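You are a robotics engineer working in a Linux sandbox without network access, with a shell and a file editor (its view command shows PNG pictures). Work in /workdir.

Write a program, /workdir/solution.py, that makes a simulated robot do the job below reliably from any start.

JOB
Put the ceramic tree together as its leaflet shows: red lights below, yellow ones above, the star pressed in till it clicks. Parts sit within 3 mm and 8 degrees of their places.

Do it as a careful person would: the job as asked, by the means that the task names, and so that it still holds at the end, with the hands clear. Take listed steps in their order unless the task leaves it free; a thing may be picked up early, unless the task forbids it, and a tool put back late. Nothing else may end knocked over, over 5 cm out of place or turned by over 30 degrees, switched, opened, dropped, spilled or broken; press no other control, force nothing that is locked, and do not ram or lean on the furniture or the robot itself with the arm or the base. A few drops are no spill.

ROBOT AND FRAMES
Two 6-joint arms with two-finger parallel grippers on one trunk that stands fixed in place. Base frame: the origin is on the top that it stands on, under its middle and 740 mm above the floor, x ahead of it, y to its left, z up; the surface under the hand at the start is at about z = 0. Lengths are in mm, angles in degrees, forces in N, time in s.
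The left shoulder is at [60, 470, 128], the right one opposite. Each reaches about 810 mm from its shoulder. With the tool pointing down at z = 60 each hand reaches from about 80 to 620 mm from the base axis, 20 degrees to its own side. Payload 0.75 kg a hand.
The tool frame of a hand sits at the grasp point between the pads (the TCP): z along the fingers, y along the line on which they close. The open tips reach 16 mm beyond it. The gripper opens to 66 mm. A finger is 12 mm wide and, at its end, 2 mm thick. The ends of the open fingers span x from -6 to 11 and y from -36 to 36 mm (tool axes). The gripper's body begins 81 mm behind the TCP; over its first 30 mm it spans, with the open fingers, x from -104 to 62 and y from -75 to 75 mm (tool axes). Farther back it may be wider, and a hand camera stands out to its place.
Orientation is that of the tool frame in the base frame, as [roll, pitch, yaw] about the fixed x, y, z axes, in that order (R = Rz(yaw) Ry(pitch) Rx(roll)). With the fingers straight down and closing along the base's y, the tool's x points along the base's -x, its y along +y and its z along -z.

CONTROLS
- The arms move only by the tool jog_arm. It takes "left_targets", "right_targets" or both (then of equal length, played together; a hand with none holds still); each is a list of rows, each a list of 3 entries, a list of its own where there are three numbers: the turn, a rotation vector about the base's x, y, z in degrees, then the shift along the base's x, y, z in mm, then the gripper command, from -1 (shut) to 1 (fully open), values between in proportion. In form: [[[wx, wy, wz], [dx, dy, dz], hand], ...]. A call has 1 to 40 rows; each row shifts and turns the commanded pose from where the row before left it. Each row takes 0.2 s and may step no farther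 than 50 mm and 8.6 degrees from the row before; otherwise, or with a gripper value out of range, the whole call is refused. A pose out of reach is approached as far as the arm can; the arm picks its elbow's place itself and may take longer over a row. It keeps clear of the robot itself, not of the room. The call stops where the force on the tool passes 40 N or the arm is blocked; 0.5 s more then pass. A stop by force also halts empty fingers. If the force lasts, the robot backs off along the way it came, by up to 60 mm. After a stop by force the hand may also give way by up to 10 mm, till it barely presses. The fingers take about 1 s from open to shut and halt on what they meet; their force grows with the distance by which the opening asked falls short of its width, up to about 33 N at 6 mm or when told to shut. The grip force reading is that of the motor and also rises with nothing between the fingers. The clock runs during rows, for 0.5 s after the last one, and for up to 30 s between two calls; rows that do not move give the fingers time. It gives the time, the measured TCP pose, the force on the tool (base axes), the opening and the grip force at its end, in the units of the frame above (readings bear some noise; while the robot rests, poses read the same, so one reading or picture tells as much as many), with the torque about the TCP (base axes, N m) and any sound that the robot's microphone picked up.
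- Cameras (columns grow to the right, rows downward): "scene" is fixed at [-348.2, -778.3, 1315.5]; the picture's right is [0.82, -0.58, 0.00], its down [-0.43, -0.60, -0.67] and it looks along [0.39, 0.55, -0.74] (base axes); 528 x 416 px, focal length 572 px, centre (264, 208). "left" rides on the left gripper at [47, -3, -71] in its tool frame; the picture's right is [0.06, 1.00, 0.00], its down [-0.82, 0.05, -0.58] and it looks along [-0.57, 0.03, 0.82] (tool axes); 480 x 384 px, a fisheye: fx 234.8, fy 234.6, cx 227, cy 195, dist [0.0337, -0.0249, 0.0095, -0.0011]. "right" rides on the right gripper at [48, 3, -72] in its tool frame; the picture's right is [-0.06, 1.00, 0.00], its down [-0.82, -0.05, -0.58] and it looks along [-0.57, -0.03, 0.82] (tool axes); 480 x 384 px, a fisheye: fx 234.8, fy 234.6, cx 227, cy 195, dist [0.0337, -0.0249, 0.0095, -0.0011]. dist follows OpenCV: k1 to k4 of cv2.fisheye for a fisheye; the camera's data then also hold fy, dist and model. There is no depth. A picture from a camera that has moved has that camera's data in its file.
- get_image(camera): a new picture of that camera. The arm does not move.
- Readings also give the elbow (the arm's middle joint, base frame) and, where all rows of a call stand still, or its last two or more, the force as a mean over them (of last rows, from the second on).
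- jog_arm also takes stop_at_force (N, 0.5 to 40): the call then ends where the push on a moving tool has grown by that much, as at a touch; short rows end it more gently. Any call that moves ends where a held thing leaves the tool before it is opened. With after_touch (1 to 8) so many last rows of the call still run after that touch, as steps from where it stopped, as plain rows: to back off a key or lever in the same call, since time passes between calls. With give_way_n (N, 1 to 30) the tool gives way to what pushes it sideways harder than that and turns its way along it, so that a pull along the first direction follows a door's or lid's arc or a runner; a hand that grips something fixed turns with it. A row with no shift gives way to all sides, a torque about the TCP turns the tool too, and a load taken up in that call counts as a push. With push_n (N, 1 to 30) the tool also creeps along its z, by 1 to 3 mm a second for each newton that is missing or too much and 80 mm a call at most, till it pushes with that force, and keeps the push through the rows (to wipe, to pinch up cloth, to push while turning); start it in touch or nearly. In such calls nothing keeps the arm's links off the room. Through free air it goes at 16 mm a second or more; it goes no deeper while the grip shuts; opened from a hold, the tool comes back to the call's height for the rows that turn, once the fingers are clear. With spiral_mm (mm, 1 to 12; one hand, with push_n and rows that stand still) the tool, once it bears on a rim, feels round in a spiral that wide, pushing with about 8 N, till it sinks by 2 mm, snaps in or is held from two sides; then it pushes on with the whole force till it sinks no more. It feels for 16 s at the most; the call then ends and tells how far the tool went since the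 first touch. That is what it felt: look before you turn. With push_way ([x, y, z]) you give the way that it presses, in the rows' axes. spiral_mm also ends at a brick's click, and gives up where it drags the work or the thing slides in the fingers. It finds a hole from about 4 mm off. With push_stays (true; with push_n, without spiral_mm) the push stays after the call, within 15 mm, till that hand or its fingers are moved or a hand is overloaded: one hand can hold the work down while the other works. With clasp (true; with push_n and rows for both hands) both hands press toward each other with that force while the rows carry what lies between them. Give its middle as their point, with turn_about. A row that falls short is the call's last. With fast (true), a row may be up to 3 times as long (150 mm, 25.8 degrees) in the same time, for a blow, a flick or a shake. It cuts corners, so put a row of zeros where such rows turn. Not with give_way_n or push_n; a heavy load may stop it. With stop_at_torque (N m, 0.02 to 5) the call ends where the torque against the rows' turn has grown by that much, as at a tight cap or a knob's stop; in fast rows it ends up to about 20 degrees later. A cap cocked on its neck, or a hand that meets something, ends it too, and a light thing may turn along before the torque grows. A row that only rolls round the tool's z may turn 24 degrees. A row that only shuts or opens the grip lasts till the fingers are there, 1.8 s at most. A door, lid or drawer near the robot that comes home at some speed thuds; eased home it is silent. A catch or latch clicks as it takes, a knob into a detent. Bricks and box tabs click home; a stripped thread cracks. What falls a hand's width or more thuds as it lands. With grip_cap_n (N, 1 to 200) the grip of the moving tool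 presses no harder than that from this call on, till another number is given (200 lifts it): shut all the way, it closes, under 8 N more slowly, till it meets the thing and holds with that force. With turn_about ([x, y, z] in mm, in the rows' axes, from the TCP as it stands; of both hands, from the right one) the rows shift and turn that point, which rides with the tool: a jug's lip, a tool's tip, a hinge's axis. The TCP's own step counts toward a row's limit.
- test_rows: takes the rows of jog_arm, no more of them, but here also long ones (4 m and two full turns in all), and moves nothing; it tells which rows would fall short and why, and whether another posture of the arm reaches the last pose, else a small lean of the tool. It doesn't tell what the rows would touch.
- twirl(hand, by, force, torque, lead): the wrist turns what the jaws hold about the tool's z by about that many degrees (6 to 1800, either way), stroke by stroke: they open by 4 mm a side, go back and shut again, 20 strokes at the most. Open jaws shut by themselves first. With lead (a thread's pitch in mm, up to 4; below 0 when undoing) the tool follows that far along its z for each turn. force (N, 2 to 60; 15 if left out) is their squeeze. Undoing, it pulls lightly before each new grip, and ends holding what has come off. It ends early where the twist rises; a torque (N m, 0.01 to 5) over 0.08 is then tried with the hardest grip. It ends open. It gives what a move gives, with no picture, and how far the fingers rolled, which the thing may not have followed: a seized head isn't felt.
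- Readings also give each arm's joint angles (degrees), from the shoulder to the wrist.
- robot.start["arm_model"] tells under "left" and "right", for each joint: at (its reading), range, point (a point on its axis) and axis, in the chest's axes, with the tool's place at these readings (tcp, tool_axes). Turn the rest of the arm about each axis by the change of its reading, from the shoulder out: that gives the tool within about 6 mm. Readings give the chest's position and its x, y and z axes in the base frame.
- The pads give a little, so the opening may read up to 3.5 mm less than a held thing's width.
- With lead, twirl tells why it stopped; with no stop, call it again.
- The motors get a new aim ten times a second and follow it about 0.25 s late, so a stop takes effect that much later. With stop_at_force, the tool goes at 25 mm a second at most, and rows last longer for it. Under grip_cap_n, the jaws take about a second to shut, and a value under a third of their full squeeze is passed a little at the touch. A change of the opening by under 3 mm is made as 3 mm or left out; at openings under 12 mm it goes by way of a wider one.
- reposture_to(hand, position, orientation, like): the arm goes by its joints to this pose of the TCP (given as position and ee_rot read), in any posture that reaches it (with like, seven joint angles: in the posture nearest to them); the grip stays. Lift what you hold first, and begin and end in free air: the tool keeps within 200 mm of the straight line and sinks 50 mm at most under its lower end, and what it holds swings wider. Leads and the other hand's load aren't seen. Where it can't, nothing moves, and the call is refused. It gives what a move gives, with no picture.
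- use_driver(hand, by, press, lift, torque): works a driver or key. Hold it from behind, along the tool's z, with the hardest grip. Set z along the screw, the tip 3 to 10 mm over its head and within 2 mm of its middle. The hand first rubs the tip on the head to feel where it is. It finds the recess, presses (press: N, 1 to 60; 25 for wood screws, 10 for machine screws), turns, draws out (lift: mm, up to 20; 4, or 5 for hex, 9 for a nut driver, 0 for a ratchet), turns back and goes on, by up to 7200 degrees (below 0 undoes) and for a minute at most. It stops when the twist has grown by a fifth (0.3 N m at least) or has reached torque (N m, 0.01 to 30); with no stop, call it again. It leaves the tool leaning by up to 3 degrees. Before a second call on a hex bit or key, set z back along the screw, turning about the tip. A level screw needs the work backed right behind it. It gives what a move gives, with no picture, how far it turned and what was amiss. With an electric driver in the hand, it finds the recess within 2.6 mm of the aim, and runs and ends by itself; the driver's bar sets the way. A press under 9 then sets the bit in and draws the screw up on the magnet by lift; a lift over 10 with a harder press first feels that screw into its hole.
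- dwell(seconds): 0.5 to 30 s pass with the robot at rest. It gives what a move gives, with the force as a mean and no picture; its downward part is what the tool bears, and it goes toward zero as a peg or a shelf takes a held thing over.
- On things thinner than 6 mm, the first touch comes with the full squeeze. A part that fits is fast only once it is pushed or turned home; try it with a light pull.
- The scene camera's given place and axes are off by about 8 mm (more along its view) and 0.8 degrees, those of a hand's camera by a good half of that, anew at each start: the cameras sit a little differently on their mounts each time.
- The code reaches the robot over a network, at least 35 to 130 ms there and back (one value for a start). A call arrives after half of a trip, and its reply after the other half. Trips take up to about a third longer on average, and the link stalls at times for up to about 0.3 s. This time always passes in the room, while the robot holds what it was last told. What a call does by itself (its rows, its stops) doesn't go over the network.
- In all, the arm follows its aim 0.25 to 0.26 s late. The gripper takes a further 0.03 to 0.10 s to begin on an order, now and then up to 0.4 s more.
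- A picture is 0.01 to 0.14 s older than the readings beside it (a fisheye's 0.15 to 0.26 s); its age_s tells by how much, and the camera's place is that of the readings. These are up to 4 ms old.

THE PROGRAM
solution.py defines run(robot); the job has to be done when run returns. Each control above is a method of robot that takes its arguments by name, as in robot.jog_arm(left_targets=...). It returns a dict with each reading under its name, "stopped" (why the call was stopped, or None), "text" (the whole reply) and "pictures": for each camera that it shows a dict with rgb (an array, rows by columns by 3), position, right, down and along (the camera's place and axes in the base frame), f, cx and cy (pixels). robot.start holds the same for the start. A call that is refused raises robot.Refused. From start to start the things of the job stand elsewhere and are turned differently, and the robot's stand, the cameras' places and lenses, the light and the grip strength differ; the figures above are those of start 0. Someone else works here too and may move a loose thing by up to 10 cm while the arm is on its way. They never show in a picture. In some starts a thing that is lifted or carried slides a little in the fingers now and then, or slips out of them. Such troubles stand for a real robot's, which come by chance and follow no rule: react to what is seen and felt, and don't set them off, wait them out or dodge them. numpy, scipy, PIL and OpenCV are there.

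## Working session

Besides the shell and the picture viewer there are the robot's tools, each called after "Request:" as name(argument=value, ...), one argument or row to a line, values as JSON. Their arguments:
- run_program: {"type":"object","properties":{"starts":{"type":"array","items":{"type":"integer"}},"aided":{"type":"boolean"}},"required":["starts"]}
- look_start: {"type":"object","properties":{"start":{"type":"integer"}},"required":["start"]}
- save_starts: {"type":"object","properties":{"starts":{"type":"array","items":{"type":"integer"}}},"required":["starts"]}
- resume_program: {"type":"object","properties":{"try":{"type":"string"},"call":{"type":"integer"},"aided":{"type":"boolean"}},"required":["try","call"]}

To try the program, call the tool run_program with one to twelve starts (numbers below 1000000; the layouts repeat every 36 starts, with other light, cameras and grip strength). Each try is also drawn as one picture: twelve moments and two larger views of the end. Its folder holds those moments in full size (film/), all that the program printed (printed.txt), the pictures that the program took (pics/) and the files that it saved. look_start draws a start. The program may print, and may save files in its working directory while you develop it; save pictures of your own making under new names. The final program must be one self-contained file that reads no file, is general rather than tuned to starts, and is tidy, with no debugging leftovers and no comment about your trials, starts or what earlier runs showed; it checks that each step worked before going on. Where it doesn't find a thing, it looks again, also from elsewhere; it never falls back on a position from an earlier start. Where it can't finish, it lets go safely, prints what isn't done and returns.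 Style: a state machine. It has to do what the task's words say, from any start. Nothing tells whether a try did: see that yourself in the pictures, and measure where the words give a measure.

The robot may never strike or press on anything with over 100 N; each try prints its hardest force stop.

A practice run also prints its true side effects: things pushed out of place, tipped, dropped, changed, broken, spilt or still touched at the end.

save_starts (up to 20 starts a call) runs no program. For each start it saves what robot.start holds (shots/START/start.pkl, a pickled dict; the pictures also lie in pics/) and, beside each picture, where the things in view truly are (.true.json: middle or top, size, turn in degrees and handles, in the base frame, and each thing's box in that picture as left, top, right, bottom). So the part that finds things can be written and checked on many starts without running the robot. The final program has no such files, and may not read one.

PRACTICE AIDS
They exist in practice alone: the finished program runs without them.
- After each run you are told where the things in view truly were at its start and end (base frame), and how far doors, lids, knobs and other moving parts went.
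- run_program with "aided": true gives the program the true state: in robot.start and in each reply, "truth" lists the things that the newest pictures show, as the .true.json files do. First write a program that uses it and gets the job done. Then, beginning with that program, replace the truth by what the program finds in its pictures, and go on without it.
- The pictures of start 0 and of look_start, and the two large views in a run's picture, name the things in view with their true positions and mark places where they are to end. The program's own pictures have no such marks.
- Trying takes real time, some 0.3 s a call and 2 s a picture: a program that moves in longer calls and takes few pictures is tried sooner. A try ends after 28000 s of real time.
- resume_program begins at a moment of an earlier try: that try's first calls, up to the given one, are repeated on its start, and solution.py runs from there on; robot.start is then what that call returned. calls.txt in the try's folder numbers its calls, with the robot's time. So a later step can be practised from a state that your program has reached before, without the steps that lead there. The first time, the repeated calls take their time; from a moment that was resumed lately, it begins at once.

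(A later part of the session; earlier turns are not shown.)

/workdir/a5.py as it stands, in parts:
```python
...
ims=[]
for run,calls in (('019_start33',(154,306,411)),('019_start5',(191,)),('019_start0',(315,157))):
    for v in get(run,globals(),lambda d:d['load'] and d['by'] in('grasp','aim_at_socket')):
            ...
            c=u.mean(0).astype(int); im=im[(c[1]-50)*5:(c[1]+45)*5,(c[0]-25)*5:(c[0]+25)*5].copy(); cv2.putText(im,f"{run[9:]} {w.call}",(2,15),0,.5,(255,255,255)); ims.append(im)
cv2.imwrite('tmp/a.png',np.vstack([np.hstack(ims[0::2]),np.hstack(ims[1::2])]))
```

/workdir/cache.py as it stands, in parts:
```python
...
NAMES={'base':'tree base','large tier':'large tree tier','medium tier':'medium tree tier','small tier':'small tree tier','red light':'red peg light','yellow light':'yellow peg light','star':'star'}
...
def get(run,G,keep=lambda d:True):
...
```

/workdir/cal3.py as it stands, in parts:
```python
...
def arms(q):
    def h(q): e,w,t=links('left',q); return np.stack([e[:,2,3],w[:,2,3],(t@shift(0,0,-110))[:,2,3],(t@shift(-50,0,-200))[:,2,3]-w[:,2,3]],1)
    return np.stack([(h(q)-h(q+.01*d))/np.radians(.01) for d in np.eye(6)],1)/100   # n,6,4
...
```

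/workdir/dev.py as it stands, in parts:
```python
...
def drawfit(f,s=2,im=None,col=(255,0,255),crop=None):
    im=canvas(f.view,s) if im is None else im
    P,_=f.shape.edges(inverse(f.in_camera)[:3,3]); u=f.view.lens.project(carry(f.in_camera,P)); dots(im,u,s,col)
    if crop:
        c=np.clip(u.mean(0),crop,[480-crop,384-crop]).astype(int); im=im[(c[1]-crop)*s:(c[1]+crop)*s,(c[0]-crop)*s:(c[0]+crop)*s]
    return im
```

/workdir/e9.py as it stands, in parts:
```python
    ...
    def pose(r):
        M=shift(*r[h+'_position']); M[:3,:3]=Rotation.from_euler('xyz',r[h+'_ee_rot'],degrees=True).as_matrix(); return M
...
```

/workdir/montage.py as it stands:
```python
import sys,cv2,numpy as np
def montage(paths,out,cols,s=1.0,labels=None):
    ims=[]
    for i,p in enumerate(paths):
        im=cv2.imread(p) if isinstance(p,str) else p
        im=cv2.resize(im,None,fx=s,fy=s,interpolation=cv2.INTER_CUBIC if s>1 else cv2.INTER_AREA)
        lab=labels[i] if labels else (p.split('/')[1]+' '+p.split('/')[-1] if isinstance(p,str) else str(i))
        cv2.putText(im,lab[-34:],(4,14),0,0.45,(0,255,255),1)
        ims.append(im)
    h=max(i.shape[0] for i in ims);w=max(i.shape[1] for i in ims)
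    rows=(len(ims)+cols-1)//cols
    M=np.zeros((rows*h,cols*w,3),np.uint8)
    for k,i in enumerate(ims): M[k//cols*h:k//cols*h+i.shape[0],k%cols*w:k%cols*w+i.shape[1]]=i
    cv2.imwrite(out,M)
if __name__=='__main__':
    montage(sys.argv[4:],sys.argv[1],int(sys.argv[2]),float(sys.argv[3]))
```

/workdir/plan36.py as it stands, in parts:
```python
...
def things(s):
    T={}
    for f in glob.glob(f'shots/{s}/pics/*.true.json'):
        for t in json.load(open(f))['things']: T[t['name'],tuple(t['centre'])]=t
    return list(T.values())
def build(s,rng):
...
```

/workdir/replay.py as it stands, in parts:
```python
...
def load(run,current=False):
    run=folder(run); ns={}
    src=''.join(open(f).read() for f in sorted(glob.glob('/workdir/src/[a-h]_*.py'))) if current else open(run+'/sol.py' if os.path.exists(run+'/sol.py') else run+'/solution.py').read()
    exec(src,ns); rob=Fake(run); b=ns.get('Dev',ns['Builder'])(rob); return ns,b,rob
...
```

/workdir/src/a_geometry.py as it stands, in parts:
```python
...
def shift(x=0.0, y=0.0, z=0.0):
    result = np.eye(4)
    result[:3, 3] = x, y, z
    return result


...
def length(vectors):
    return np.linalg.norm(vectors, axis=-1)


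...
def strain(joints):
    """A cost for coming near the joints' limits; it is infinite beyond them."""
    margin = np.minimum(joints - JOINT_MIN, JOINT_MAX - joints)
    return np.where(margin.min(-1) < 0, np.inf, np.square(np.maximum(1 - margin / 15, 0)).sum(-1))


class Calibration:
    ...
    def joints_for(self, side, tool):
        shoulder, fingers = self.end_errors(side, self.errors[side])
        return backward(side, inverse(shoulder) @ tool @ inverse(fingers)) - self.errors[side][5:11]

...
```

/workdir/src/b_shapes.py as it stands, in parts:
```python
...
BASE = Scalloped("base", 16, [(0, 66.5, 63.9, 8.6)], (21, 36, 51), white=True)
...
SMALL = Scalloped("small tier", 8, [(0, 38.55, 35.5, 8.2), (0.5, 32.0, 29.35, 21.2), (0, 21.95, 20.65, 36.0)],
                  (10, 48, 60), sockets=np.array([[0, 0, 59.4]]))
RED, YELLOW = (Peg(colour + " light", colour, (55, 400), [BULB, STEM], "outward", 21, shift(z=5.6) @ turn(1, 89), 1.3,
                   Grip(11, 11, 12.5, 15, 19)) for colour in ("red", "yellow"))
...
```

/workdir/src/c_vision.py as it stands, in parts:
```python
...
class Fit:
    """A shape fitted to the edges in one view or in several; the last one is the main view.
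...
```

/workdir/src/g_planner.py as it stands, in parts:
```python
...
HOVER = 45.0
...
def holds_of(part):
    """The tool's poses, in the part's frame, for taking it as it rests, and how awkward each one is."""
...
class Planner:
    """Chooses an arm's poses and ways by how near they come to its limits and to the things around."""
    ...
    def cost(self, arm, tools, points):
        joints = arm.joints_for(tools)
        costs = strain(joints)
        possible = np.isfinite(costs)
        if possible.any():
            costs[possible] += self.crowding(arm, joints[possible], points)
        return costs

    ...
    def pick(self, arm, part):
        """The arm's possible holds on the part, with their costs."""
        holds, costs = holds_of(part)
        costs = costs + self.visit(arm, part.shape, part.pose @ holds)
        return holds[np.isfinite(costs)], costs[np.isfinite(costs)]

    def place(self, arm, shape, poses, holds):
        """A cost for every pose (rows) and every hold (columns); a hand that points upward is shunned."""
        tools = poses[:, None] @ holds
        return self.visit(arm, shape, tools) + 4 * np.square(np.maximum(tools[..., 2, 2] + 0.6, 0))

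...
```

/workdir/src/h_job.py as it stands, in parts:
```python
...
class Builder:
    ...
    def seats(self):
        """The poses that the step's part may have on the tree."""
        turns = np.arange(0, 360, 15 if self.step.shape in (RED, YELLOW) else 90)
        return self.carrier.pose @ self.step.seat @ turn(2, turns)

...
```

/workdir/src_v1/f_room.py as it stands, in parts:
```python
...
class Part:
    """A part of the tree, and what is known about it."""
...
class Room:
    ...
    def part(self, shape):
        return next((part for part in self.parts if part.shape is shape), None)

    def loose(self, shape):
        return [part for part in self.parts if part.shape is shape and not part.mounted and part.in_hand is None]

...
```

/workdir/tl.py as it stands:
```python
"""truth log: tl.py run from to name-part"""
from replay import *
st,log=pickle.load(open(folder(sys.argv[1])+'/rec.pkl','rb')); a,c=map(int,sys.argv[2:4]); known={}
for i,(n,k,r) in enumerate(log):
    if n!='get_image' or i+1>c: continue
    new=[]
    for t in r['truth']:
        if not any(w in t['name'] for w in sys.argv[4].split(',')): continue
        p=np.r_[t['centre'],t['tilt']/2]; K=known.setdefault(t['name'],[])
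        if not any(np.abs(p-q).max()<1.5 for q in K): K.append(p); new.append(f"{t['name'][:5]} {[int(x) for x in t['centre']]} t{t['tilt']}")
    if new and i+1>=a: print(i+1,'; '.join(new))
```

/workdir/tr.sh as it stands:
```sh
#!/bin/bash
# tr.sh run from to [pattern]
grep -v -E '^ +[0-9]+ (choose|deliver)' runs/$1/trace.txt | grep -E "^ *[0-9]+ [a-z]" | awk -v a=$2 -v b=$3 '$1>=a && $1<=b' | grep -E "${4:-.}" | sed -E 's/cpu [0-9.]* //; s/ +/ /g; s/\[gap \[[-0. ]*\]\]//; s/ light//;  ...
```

```bash
cd /workdir; export OMP_NUM_THREADS=1 OPENBLAS_NUM_THREADS=1; ./tr.sh 019_start33 440 560; cat > a8.py <<'E'
from dev import *
from cache import get,NAMES,true_of
ims=[]
for v in get('019_start33',globals(),lambda d:480<d['call']<508):
    p=[p for s,p,m in v.parts if s is SMALL][0]; f=Fit(v,SMALL,p,(4,4,2,.5,.5,4)); im=drawfit(f,2,crop=75).copy(); cv2.putText(im,f"{v.call} {v.by} {v.arm.side[0]} q{f.quality:.2f} s{f.share_seen:.2f}",(2,15),0,.5,(255,255,255)); ims.append(im)
ims=ims[:10]; ims+=[0*ims[0]]*(10-len(ims))
cv2.imwrite('tmp/a.png',np.vstack([np.hstack(ims[:5]),np.hstack(ims[5:])]))
E
python3 a8.py; cat plan36.py; python3 - <<'E'
import pickle
st,log=pickle.load(open('/workdir/runs/019_start0/rec.pkl','rb'))
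for n,k,r in log:
    if isinstance(r,dict) and r.get('heard'): print(repr(r['heard']), list(r.keys())); break
E
```

```text
 459 stack small left cost 0.0 at [403. 195. 243.] 
 460 check small left cost 0.0 at [403. 195. 243.] [gap [-0.1 -0. -1.9 -0.3 -0.5 -0. ]]
 463 inspect star right cost 2.6 at [ 425. -176. 75.] 
 476 grasp star right cost 2.6 at [ 434. -132. 60.] 
 490 insert star right cost 2.6 at [232. 15. 165.] 
 491 recover star right cost 2.6 at [224. -4. 136.] 
 505 insert star right cost 2.6 at [232. 15. 164.] 
 506 recover star right cost 2.6 at [223. -4. 137.] 
 508 insert star right cost 2.6 at [312. 179. 240.] 
 511 recover star right cost 2.6 at [312. 179. 280.] 
 515 search star left cost 2.6 at [279. 257. 208.] 
 517 inspect star left cost 0.6 at [115. 274. 75.] 
 529 grasp star left cost 0.6 at [ 73. 264. 63.] 
 548 insert star left cost 0.6 at [384. 198. 268.] [hole [-0. 0.] 0.81] [above 4.6 sunk 0.5] [above 2.6 sunk -0.1]
 549 check star left cost 0.6 at [384. 198. 268.] [share 0.73] 
from dev import *
import json,time
SH={'tree base':BASE,'large tree tier':LARGE,'medium tree tier':MEDIUM,'small tree tier':SMALL,'red peg light':RED,'yellow peg light':YELLOW,'star':STAR}
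class R:
    Refused=ValueError
def things(s):
    T={}
    for f in glob.glob(f'shots/{s}/pics/*.true.json'):
        for t in json.load(open(f))['things']: T[t['name'],tuple(t['centre'])]=t
    return list(T.values())
def build(s,rng):
    r=R(); r.start=pickle.load(open(f'shots/{s}/start.pkl','rb')); b=Builder(r); room=b.room; room.bare[:]=True
    x=CELLS[...,0]; foot=max(478,max(t['centre'][0]+t['size'][0]/2+8 for t in things(s) if t['name'] in SH)); room.bare[x>foot]=False; room.bare[x<-40]=False
    for t in things(s):
        c=t['centre']; n=t['name']
        if n in SH:
            sh=SH[n]
            if sh is STAR or t['tilt']>45: p=turn(2,rng.uniform(0,360))@sh.lying; p=shift(*(c-carry(p,sh.middle))[:2])@p
            else: p=shift(c[0],c[1],0)@turn(2,t['yaw'])
            room.parts.append(Part(sh,p)); room.parts[-1].squared=True
        elif 'leaflet' not in n:
            a,bb=t['size'][:2]; P=carry(shift(*c)@turn(2,t['yaw']),[(i*a/2,j*bb/2,0) for i in(-1,1) for j in(-1,1)]); f=grow(footprint(P),2); room.bare[f]=False
            if t['size'][2]<30: room.timber[f]=True
    return b
if __name__=='__main__':
  for s in map(int,sys.argv[1:]):
    b=build(s,np.random.default_rng(s)); out=[]; t0=time.time()
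    for st in b.steps:
        b.step=st; L=b.room.loose(st.shape)
        if not L: out.append('-'); continue
        for hop in range(3):
            pl=min(map(b.plan_for,b.room.loose(st.shape)),key=lambda p:p.cost)
            if pl.arm is None: out.append(st.shape.name[0]+':INF'); pl=Plan(0,None,L[0],None); break
            b.arm=pl.arm; part=pl.part; tilt=180-lean(part.pose@pl.hold); part.in_hand=inverse(pl.hold); b.arm.load=part; p2=b.plan_for(part)
            if p2.part is None:
                P=Planner(b.room); held=(pl.hold[None],np.zeros(1))
                _,_,rest=min((P.relay(b.arm,tk,part,b.seats(),*held) for tk in b.arms.values()),key=lambda o:o[0]); part.pose=rest
                out.append(f'[{pl.arm.side[0]}{tilt:.0f}/{pl.cost:.0f}]')
            else: out.append(f'{st.shape.name[0]}{"R" if pl.arm.side=="right" else ""}{tilt:.0f}'+(f'/{pl.cost:.0f}' if pl.cost>2.5 else '')); seat=b.best_seat()
            part.in_hand=None; b.arm.load=None
            if p2.part: break
        pl.part.pose=b.seats()[0]; pl.part.mounted=True
    print(s,' '.join(out),f'{time.time()-t0:.0f}s',flush=True)
'snap' ['stopped', 'text', 'clock', 'left_position', 'left_ee_rot', 'left_wrist_force', 'left_moment', 'left_opening', 'left_finger_force', 'left_joint angles', 'left_elbow', 'right_position', 'right_ee_rot', 'right_wrist_force', 'right_moment', 'right_opening', 'right_finger_force', 'right_joint angles', 'right_elbow', "left joints allow a turn about the tool's z of", 'chest position', 'chest axes', 'heard', 'truth', 'pictures']
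```

View /workdir/tmp/a.png

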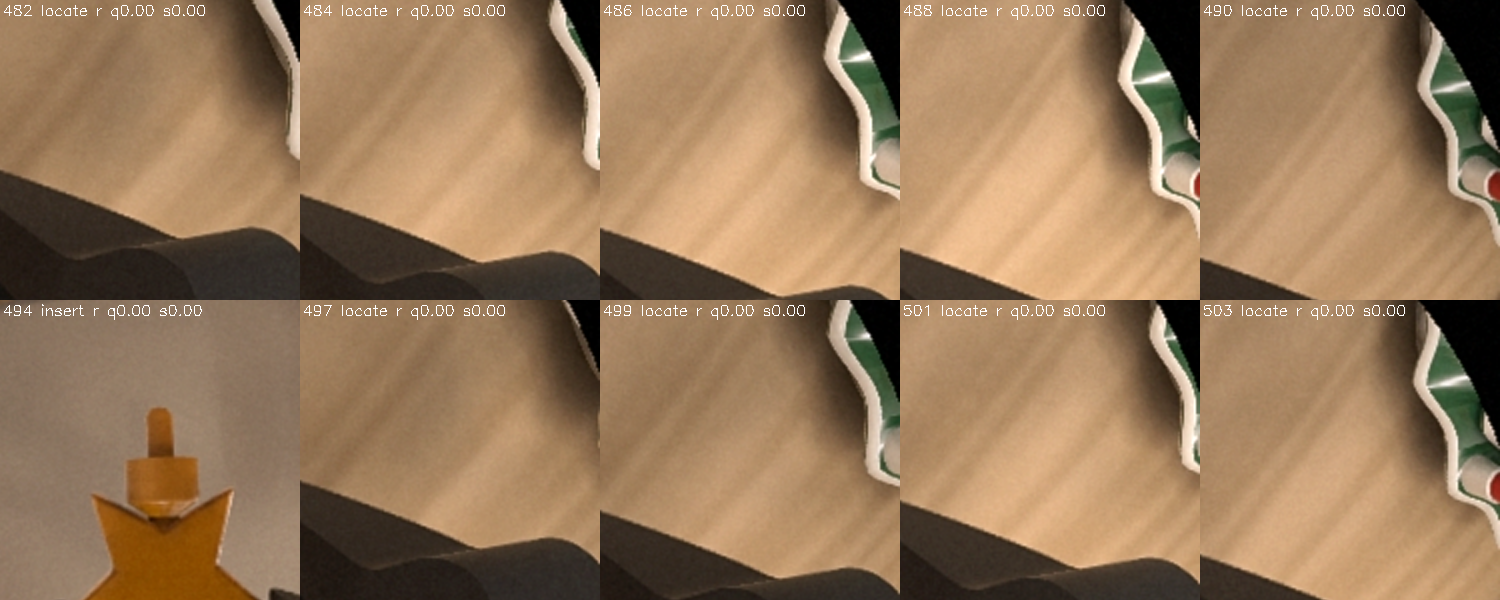

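```bash
cd /workdir; export OMP_NUM_THREADS=1 OPENBLAS_NUM_THREADS=1; (python3 plan36.py 9 3 26 > tmp/p1 &  python3 plan36.py 8 21 0 > tmp/p2; wait); cat tmp/p1 tmp/p2; python3 - <<'E'
from plan36 import *
for s in range(36):
    t=[t for t in things(s) if t['name']=='tree base'][0]; c=np.array(t['centre'][:2]); print(s,c,int(length(c-[60,470])),int(length(c-[60,-470])),end=' | ')
E
```

```text
9 l0 r0 r20 r20/3 r0 mR40 y12/6 y12/6 y40/66 - s0 sR15/8 4s
3 l0 r12 r30/3 r12/4 rR30/5 mR30 yR40/3 y30/3 y30/5 y25/30 s0 sR30 5s
26 l0 rR0 r0 r0 rR12 mR30 y12/4 y30/4 y30/3 y25/22 s0 s15 3s
8 l0 r0 r20 r40/3 r12/16 m20 y0/4 y30 y40/3 yR40/7 s0 sR30 4s
21 l0 r12 r0 r12 rR0/3 m12 y30/4 y30/5 y30/5 yR30/5 s0 sR15/16 3s
0 l0 r0 r0 r40/3 r30/4 m30 y30 y12/4 y30/4 y30/10 s0 sR15 4s
0 [267. 178.] 357 680 | 1 [211. 205.] 305 691 | 2 [314. 270.] 323 782 | 3 [241. 137.] 379 633 | 4 [191. 209.] 292 691 | 5 [236. 128.] 384 623 | 6 [270. 264.] 294 763 | 7 [203. 213.] 294 697 | 8 [380. 145.] 456 693 | 9 [335. 100.] 461 632 | 10 [291. 136.] 406 648 | 11 [286. 254.] 312 758 | 12 [320. 245.] 343 760 | 13 [301. 250.] 326 759 | 14 [210.  74.] 423 564 | 15 [190. 296.] 217 776 | 16 [231. 168.] 347 660 | 17 [222. 298.] 236 784 | 18 [245. 282.] 263 774 | 19 [439. 193.] 469 763 | 20 [296. 383.] 251 885 | 21 [176. 136.] 353 617 | 22 [262. 144.] 383 646 | 23 [351. 133.] 445 669 | 24 [313. 174.] 389 691 | 25 [262. 217.] 323 716 | 26 [346.  71.] 490 611 | 27 [198. 113.] 382 599 | 28 [319. 193.] 379 711 | 29 [266. 290.] 273 787 | 30 [236. 205.] 318 697 | 31 [377. 267.] 376 802 | 32 [263. 136.] 390 639 | 33 [393. 201.] 428 749 | 34 [340. 114.] 452 647 | 35 [297. 126.] 417 641 | 
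```

```bash
cd /workdir; export OMP_NUM_THREADS=1 OPENBLAS_NUM_THREADS=1; cat > p1.py <<'E'
from plan36 import *
for s,k in ((9,8),(3,9),(26,9),(8,4)):
    b=build(s,np.random.default_rng(s))
    for st in b.steps[:k]:
        b.step=st; L=b.room.loose(st.shape); p=L[0]; p.pose=b.seats()[0]; p.mounted=True
    b.step=b.steps[k]; P=Planner(b.room); seats=b.seats(); holds,c=holds_of(Part(RED,np.eye(4))); holds=holds[::24]
    print(s,'socket',seats[0][:3,3],'base',b.room.part(BASE).pose[:2,3],[p.pose[:2,3] for p in b.room.loose(b.step.shape)])
    for a in b.arms.values():
        C=P.place(a,RED,seats,holds); T=seats[:,None]@holds; S=strain(a.joints_for(T))+strain(a.joints_for(shift(z=HOVER)@T))
        print('  ',a.side,C.min(0).round(1),'strain',S.min(0).round(1))
E
python3 p1.py; grep -n "joint angles\|range" -m3 start0/*.txt 2>/dev/null | head -3; python3 - <<'E'
import pickle
s=pickle.load(open('/workdir/shots/0/start.pkl','rb'))
m=s['arm_model']['left']
print([ (j['at'],j['range']) for j in m['joints']] if 'joints' in m else m)
E
```

```text
9 socket [297.31 137.69 101.5 ] base [335. 100.] [array([213.,  41.])]
   left [4.3 4.1 4.5 4.5 4.4 3.6 3.8] strain [0. 0. 0. 0. 0. 0. 0.]
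   right [ inf  inf  inf  inf  inf 34.5 33.7] strain [inf inf inf inf inf 0.5 0. ]
3 socket [200.17 102.74 101.5 ] base [241. 137.] [array([213.,  42.])]
   left [4.  4.1 4.2 3.9 4.4 3.6 3.6] strain [0. 0. 0. 0. 0. 0. 0.]
   right [4.  5.8 inf inf 5.  3.6 3.6] strain [0.  0.9 inf inf 0.  0.  0. ]
26 socket [311.03  30.77 101.5 ] base [346.  71.] [array([497., 111.])]
   left [4.1 4.2 4.1 3.9 4.4 2.5 4.3] strain [0. 0. 0. 0. 0. 0. 0.]
   right [4.1 4.2 inf 5.  4.3 1.9 3.1] strain [ 0.  0. inf  0.  0.  0.  0.]
8 socket [301.09 139.48  52.8 ] base [380. 145.] [array([ 387., -154.])]
   left [2.8 1.7 1.8 1.9 2.  1.7 1.6] strain [0. 0. 0. 0. 0. 0. 0.]
   right [5.2 inf inf inf inf 4.3 3.5] strain [0.7 inf inf inf inf 0.  0. ]
{'at': [41.34, 9.85, 0.0, 78.9, 0.16, 92.2, 41.06], 'range': [[-175.0, 175.0], [-104.0, 70.0], [0.0, 0.0], [2.0, 178.0], [-175.0, 175.0], [-105.0, 126.0], [-175.0, 175.0]], 'point': [[60.0, 470.0, -48.0], [60.0, 470.0, 0.0], [60.0, 470.0, 0.0], [142.6, 397.4, 285.4], [292.7, 265.3, 289.8], [367.8, 199.3, 292.0], [366.3, 200.2, 187.3]], 'axis': [[0.0, 0.0, -1.0], [0.6605, 0.7508, 0.0], [0.0, 0.0, 0.0], [0.6605, 0.7508, 0.0], [-0.7506, 0.6604, -0.0219], [0.6606, 0.7508, -0.0028], [0.0143, -0.0089, 0.9999]], 'slides': [False, False, False, False, False, False, False], 'tcp': [365.0, 201.0, 92.3], 'tool_axes': [[-0.9999, 0.0042, 0.0135], [0.0043, 1.0, 0.0088], [-0.0135, 0.0089, -0.9999]]}
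```

```bash
cd /workdir; export OMP_NUM_THREADS=1 OPENBLAS_NUM_THREADS=1; cat > p2.py <<'E'
from plan36 import *
for s in (9,3,26,8,21,0):
    b=build(s,np.random.default_rng(s))
    for st in b.steps:
        b.step=st; L=b.room.loose(st.shape)
        if not L: continue
        pl=min(map(b.plan_for,L),key=lambda p:p.cost)
        if pl.cost>7.5:
            P=Planner(b.room,without=pl.part); print(s,st.shape.name,pl.cost.round(1),pl.arm.side,'at',pl.part.pose[:2,3],'seat',b.seats()[0][:3,3],'base',b.room.part(BASE).pose[:2,3])
            for a in b.arms.values():
                h,c=P.pick(a,pl.part)
                if len(c): print('    ',a.side,'pick',c.min().round(1),'place',P.place(a,st.shape,b.seats(),h).min().round(1))
            print('     near',[(t['name'],t['centre'],t['size']) for t in things(s) if 5<length(np.array(t['centre'][:2])-pl.part.pose[:2,3])<75])
        pl.part.pose=b.seats()[0]; pl.part.mounted=True
E
python3 p2.py
```

```text
9 yellow light 66.0 left at [246. 103.] seat [297.31 137.69 101.5 ] base [335. 100.]
     left pick 62.2 place 3.6
     right pick 64.1 place 33.7
     near [('yellow peg light', [213.0, 41.0, 19.0], [12.0, 12.0, 38.0])]
9 star 7.7 right at [318.11   8.24] seat [335.  100.  181.4] base [335. 100.]
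     left pick 38.5 place 2.0
     right pick 7.0 place 0.0
     near [('star', [340.0, -15.0, 6.0], [44.0, 14.0, 57.0])]
3 yellow light 30.0 left at [213.  42.] seat [200.17 102.74 101.5 ] base [241. 137.]
     left pick 26.0 place 3.6
     right pick 31.5 place 3.6
     near [('red peg light', [272.0, 32.0, 19.0], [12.0, 12.0, 38.0])]
26 yellow light 21.5 left at [497. 111.] seat [311.03  30.77 101.5 ] base [346.  71.]
     left pick 17.4 place 2.5
     near []
8 red light 15.9 left at [542. 137.] seat [301.09 139.48  52.8 ] base [380. 145.]
     left pick 14.2 place 1.6
     near [('yellow peg light', [502.0, 87.0, 19.0], [12.0, 12.0, 38.0])]
21 star 15.8 right at [207.8  -52.69] seat [176.  136.  181.4] base [176. 136.]
     left pick 15.1 place 5.7
     right pick 15.0 place 0.1
     near [('star', [214.0, -84.0, 6.0], [44.0, 14.0, 57.0])]
0 yellow light 9.6 left at [369. 158.] seat [226.17 212.26 101.5 ] base [267. 178.]
     left pick 5.7 place 3.6
     right pick 61.2 place inf
     near [('red peg light', [415.0, 118.0, 19.0], [12.0, 12.0, 38.0])]
```

```bash
cd /workdir; export OMP_NUM_THREADS=1 OPENBLAS_NUM_THREADS=1; grep -h set_down runs/01[5-9]*/trace.txt | cut -c1-150 | head; python3 - <<'E'
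from plan36 import *
for s in range(36):
    T=things(s); c=np.array([t for t in T if t['name']=='tree base'][0]['centre'][:2])
    d=sorted((int(length(np.array(t['centre'][:2])-c)-(t['size'][0]/2 if 'light' not in t['name'] else 0)),t['name'][:3]) for t in T if t['name']!='tree base' and 'leaf' not in t['name'])
    print(s,' '.join(f'{n}{x}' for x,n in d if x<125),end=' | ')
im=[cv2.resize(cv2.imread(f'shots/{s}/pics/000_scene.png')[130:330,150:450],None,fx=2.5,fy=2.5,interpolation=cv2.INTER_CUBIC) for s in (9,8)]
cv2.imwrite('tmp/a.png',np.hstack(im))
E
```

```text
 111 set_down  red light    left cpu 0.4 cost 2.0 at [115. 112.  69.] 
 167 set_down  red light    left cpu 0.4 cost 1.9 at [106.  86.  68.] 
 225 set_down  red light    left cpu 0.4 cost 2.2 at [382. 433.  70.] 
 445 set_down  medium tier  right cpu 0.5 cost 0.6 at [ 568. -266.   92.] 
 452 set_down  medium tier  right cpu 0.5 cost 0.6 at [ 529. -267.   88.] 
 459 set_down  medium tier  right cpu 0.4 cost 0.6 at [ 530. -265.   88.] 
0 yel103 peg104 lar111 | 1  | 2 yel115 red117 | 3 yel99 red109 red115 yel116 | 4  | 5 yel108 | 6  | 7  | 8 med106 sma113 | 9 yel89 sta93 red124 | 10 sma103 red114 red114 peg117 | 11 lar102 | 12 sma118 red119 | 13 sma102 | 14 lar100 peg114 red115 | 15  | 16 yel113 | 17  | 18  | 19  | 20 red110 | 21  | 22 sma94 red103 red120 red121 | 23 sta107 lar122 | 24  | 25 peg93 yel110 | 26 peg103 | 27  | 28  | 29  | 30 yel121 | 31  | 32 red110 peg112 | 33 red105 | 34 red120 yel124 | 35 red103 | 
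```

View /workdir/tmp/a.png

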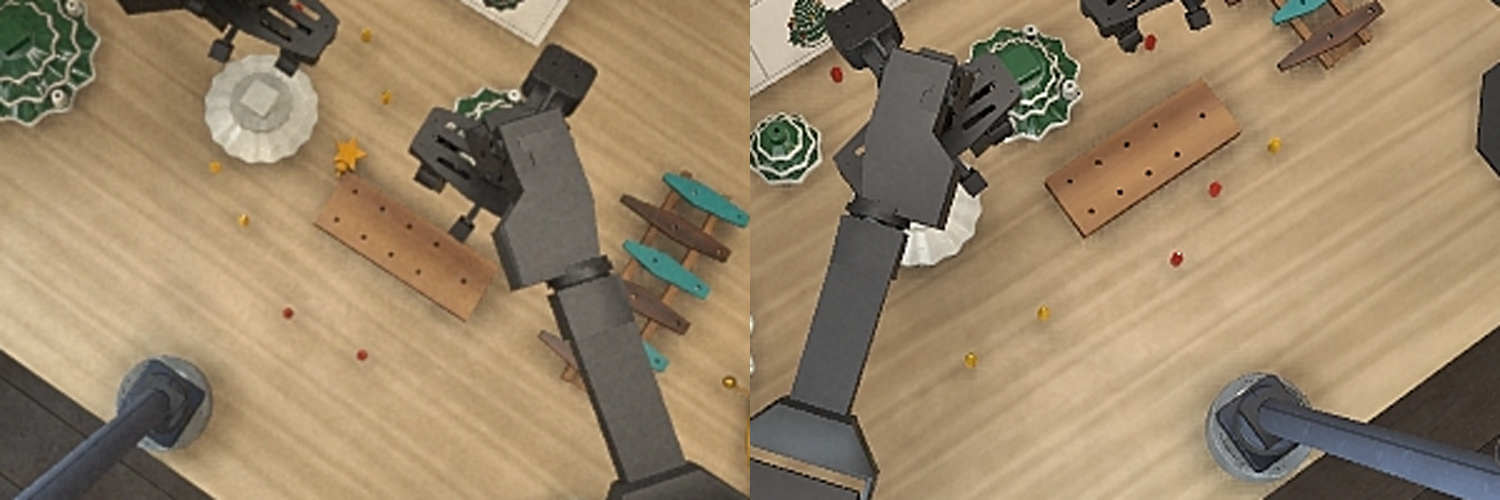

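```bash
cd /workdir; export OMP_NUM_THREADS=1 OPENBLAS_NUM_THREADS=1; grep -l "set_down  red" runs/*/trace.txt; R=$(grep -l "set_down  red" runs/*/trace.txt | head -1 | cut -d/ -f2); ./tr.sh $R 85 240 | cut -c1-130; python3 tl.py $R 90 240 red; python3 - <<'E'
from plan36 import *
for s,n in ((21,'star'),(26,'yellow peg light'),(8,'red peg light')):
    T=things(s); print(s,[(t['name'],t['centre'],t['size'],t['yaw']) for t in T if t['name'] in(n,'leaflet','peg block') or 'leaf' in t['name'] or 'peg b' in t['name']])
E
```

```text
runs/017_start25/trace.txt
 88 insert red left cost 1.9 at [348. 200. 119.] 
 89 check red left cost 1.9 at [348. 200. 119.] 
 91 inspect red left cost 2.0 at [237. 432. 65.] 
 102 grasp red left cost 2.0 at [193. 386. 69.] 
 111 set_down red left cost 2.0 at [115. 112. 69.] 
 113 inspect red left cost 1.9 at [ 93. 146. 68.] 
 123 grasp red left cost 1.9 at [108. 118. 68.] 
 138 insert red left cost 1.9 at [278. 300. 81.] 
 139 recover red left cost 1.9 at [276. 300. 110.] 
 153 insert red left cost 1.9 at [279. 300. 86.] 
 154 recover red left cost 1.9 at [278. 300. 115.] 
 167 set_down red left cost 1.9 at [106. 86. 68.] 
 169 inspect red left cost 1.9 at [357. -4. 56.] 
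 182 grasp red left cost 1.9 at [322. -56. 75.] 
 198 insert red left cost 1.9 at [274. 303. 125.] 
 199 check red left cost 1.9 at [274. 303. 125.] 
 201 inspect red left cost 2.2 at [369. -6. 53.] 
 215 grasp red left cost 2.2 at [407. -5. 61.] 
 225 set_down red left cost 2.2 at [382. 433. 70.] 
 227 inspect red left cost 2.1 at [364. 469. 67.] 
 237 grasp red left cost 2.1 at [379. 431. 72.] 
102 red p [189, 388, 62] t1
104 red p [112, 114, 60] t1
113 red p [111, 111, 19] t0
123 red p [110, 115, 60] t0
127 red p [276, 293, 132] t2
129 red p [275, 298, 93] t1
138 red p [276, 296, 74] t0
141 red p [275, 296, 124] t0; red p [340, 206, 72] t0
144 red p [275, 301, 92] t0
153 red p [275, 296, 79] t0
158 red p [110, 83, 61] t2
169 red p [107, 81, 19] t0
182 red p [319, -55, 59] t6
184 red p [274, 297, 138] t1
186 red p [275, 302, 92] t4
194 red p [275, 297, 72] t4
199 red p [276, 295, 72] t0
215 red p [405, -5, 53] t3
217 red p [381, 430, 78] t2
227 red p [381, 434, 19] t0
237 red p [378, 434, 62] t0
239 red p [182, 232, 125] t3
21 [('star', [214.0, -84.0, 6.0], [44.0, 14.0, 57.0], -85.0), ('peg block', [290.0, -75.0, 8.0], [200.0, 72.0, 16.0], -90.0)]
26 [('yellow peg light', [384.0, 191.0, 19.0], [12.0, 12.0, 38.0], 88.0), ('yellow peg light', [435.0, 172.0, 19.0], [12.0, 12.0, 38.0], -179.0), ('yellow peg light', [265.0, 187.0, 19.0], [12.0, 12.0, 38.0], 160.0), ('yellow peg light', [497.0, 111.0, 19.0], [12.0, 12.0, 38.0], -159.0), ('peg block', [290.0, -125.0, 8.0], [200.0, 72.0, 16.0], -90.0), ('tree leaflet', [669.0, 27.0, 133.0], [420.0, 193.0, 265.0], -89.0)]
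8 [('red peg light', [542.0, 137.0, 19.0], [12.0, 12.0, 38.0], -81.0), ('red peg light', [218.0, -112.0, 19.0], [12.0, 12.0, 38.0], -124.0), ('red peg light', [181.0, -36.0, 19.0], [12.0, 12.0, 38.0], 132.0), ('red peg light', [387.0, -154.0, 19.0], [12.0, 12.0, 38.0], 86.0), ('peg block', [290.0, -75.0, 8.0], [200.0, 72.0, 16.0], -90.0)]
```

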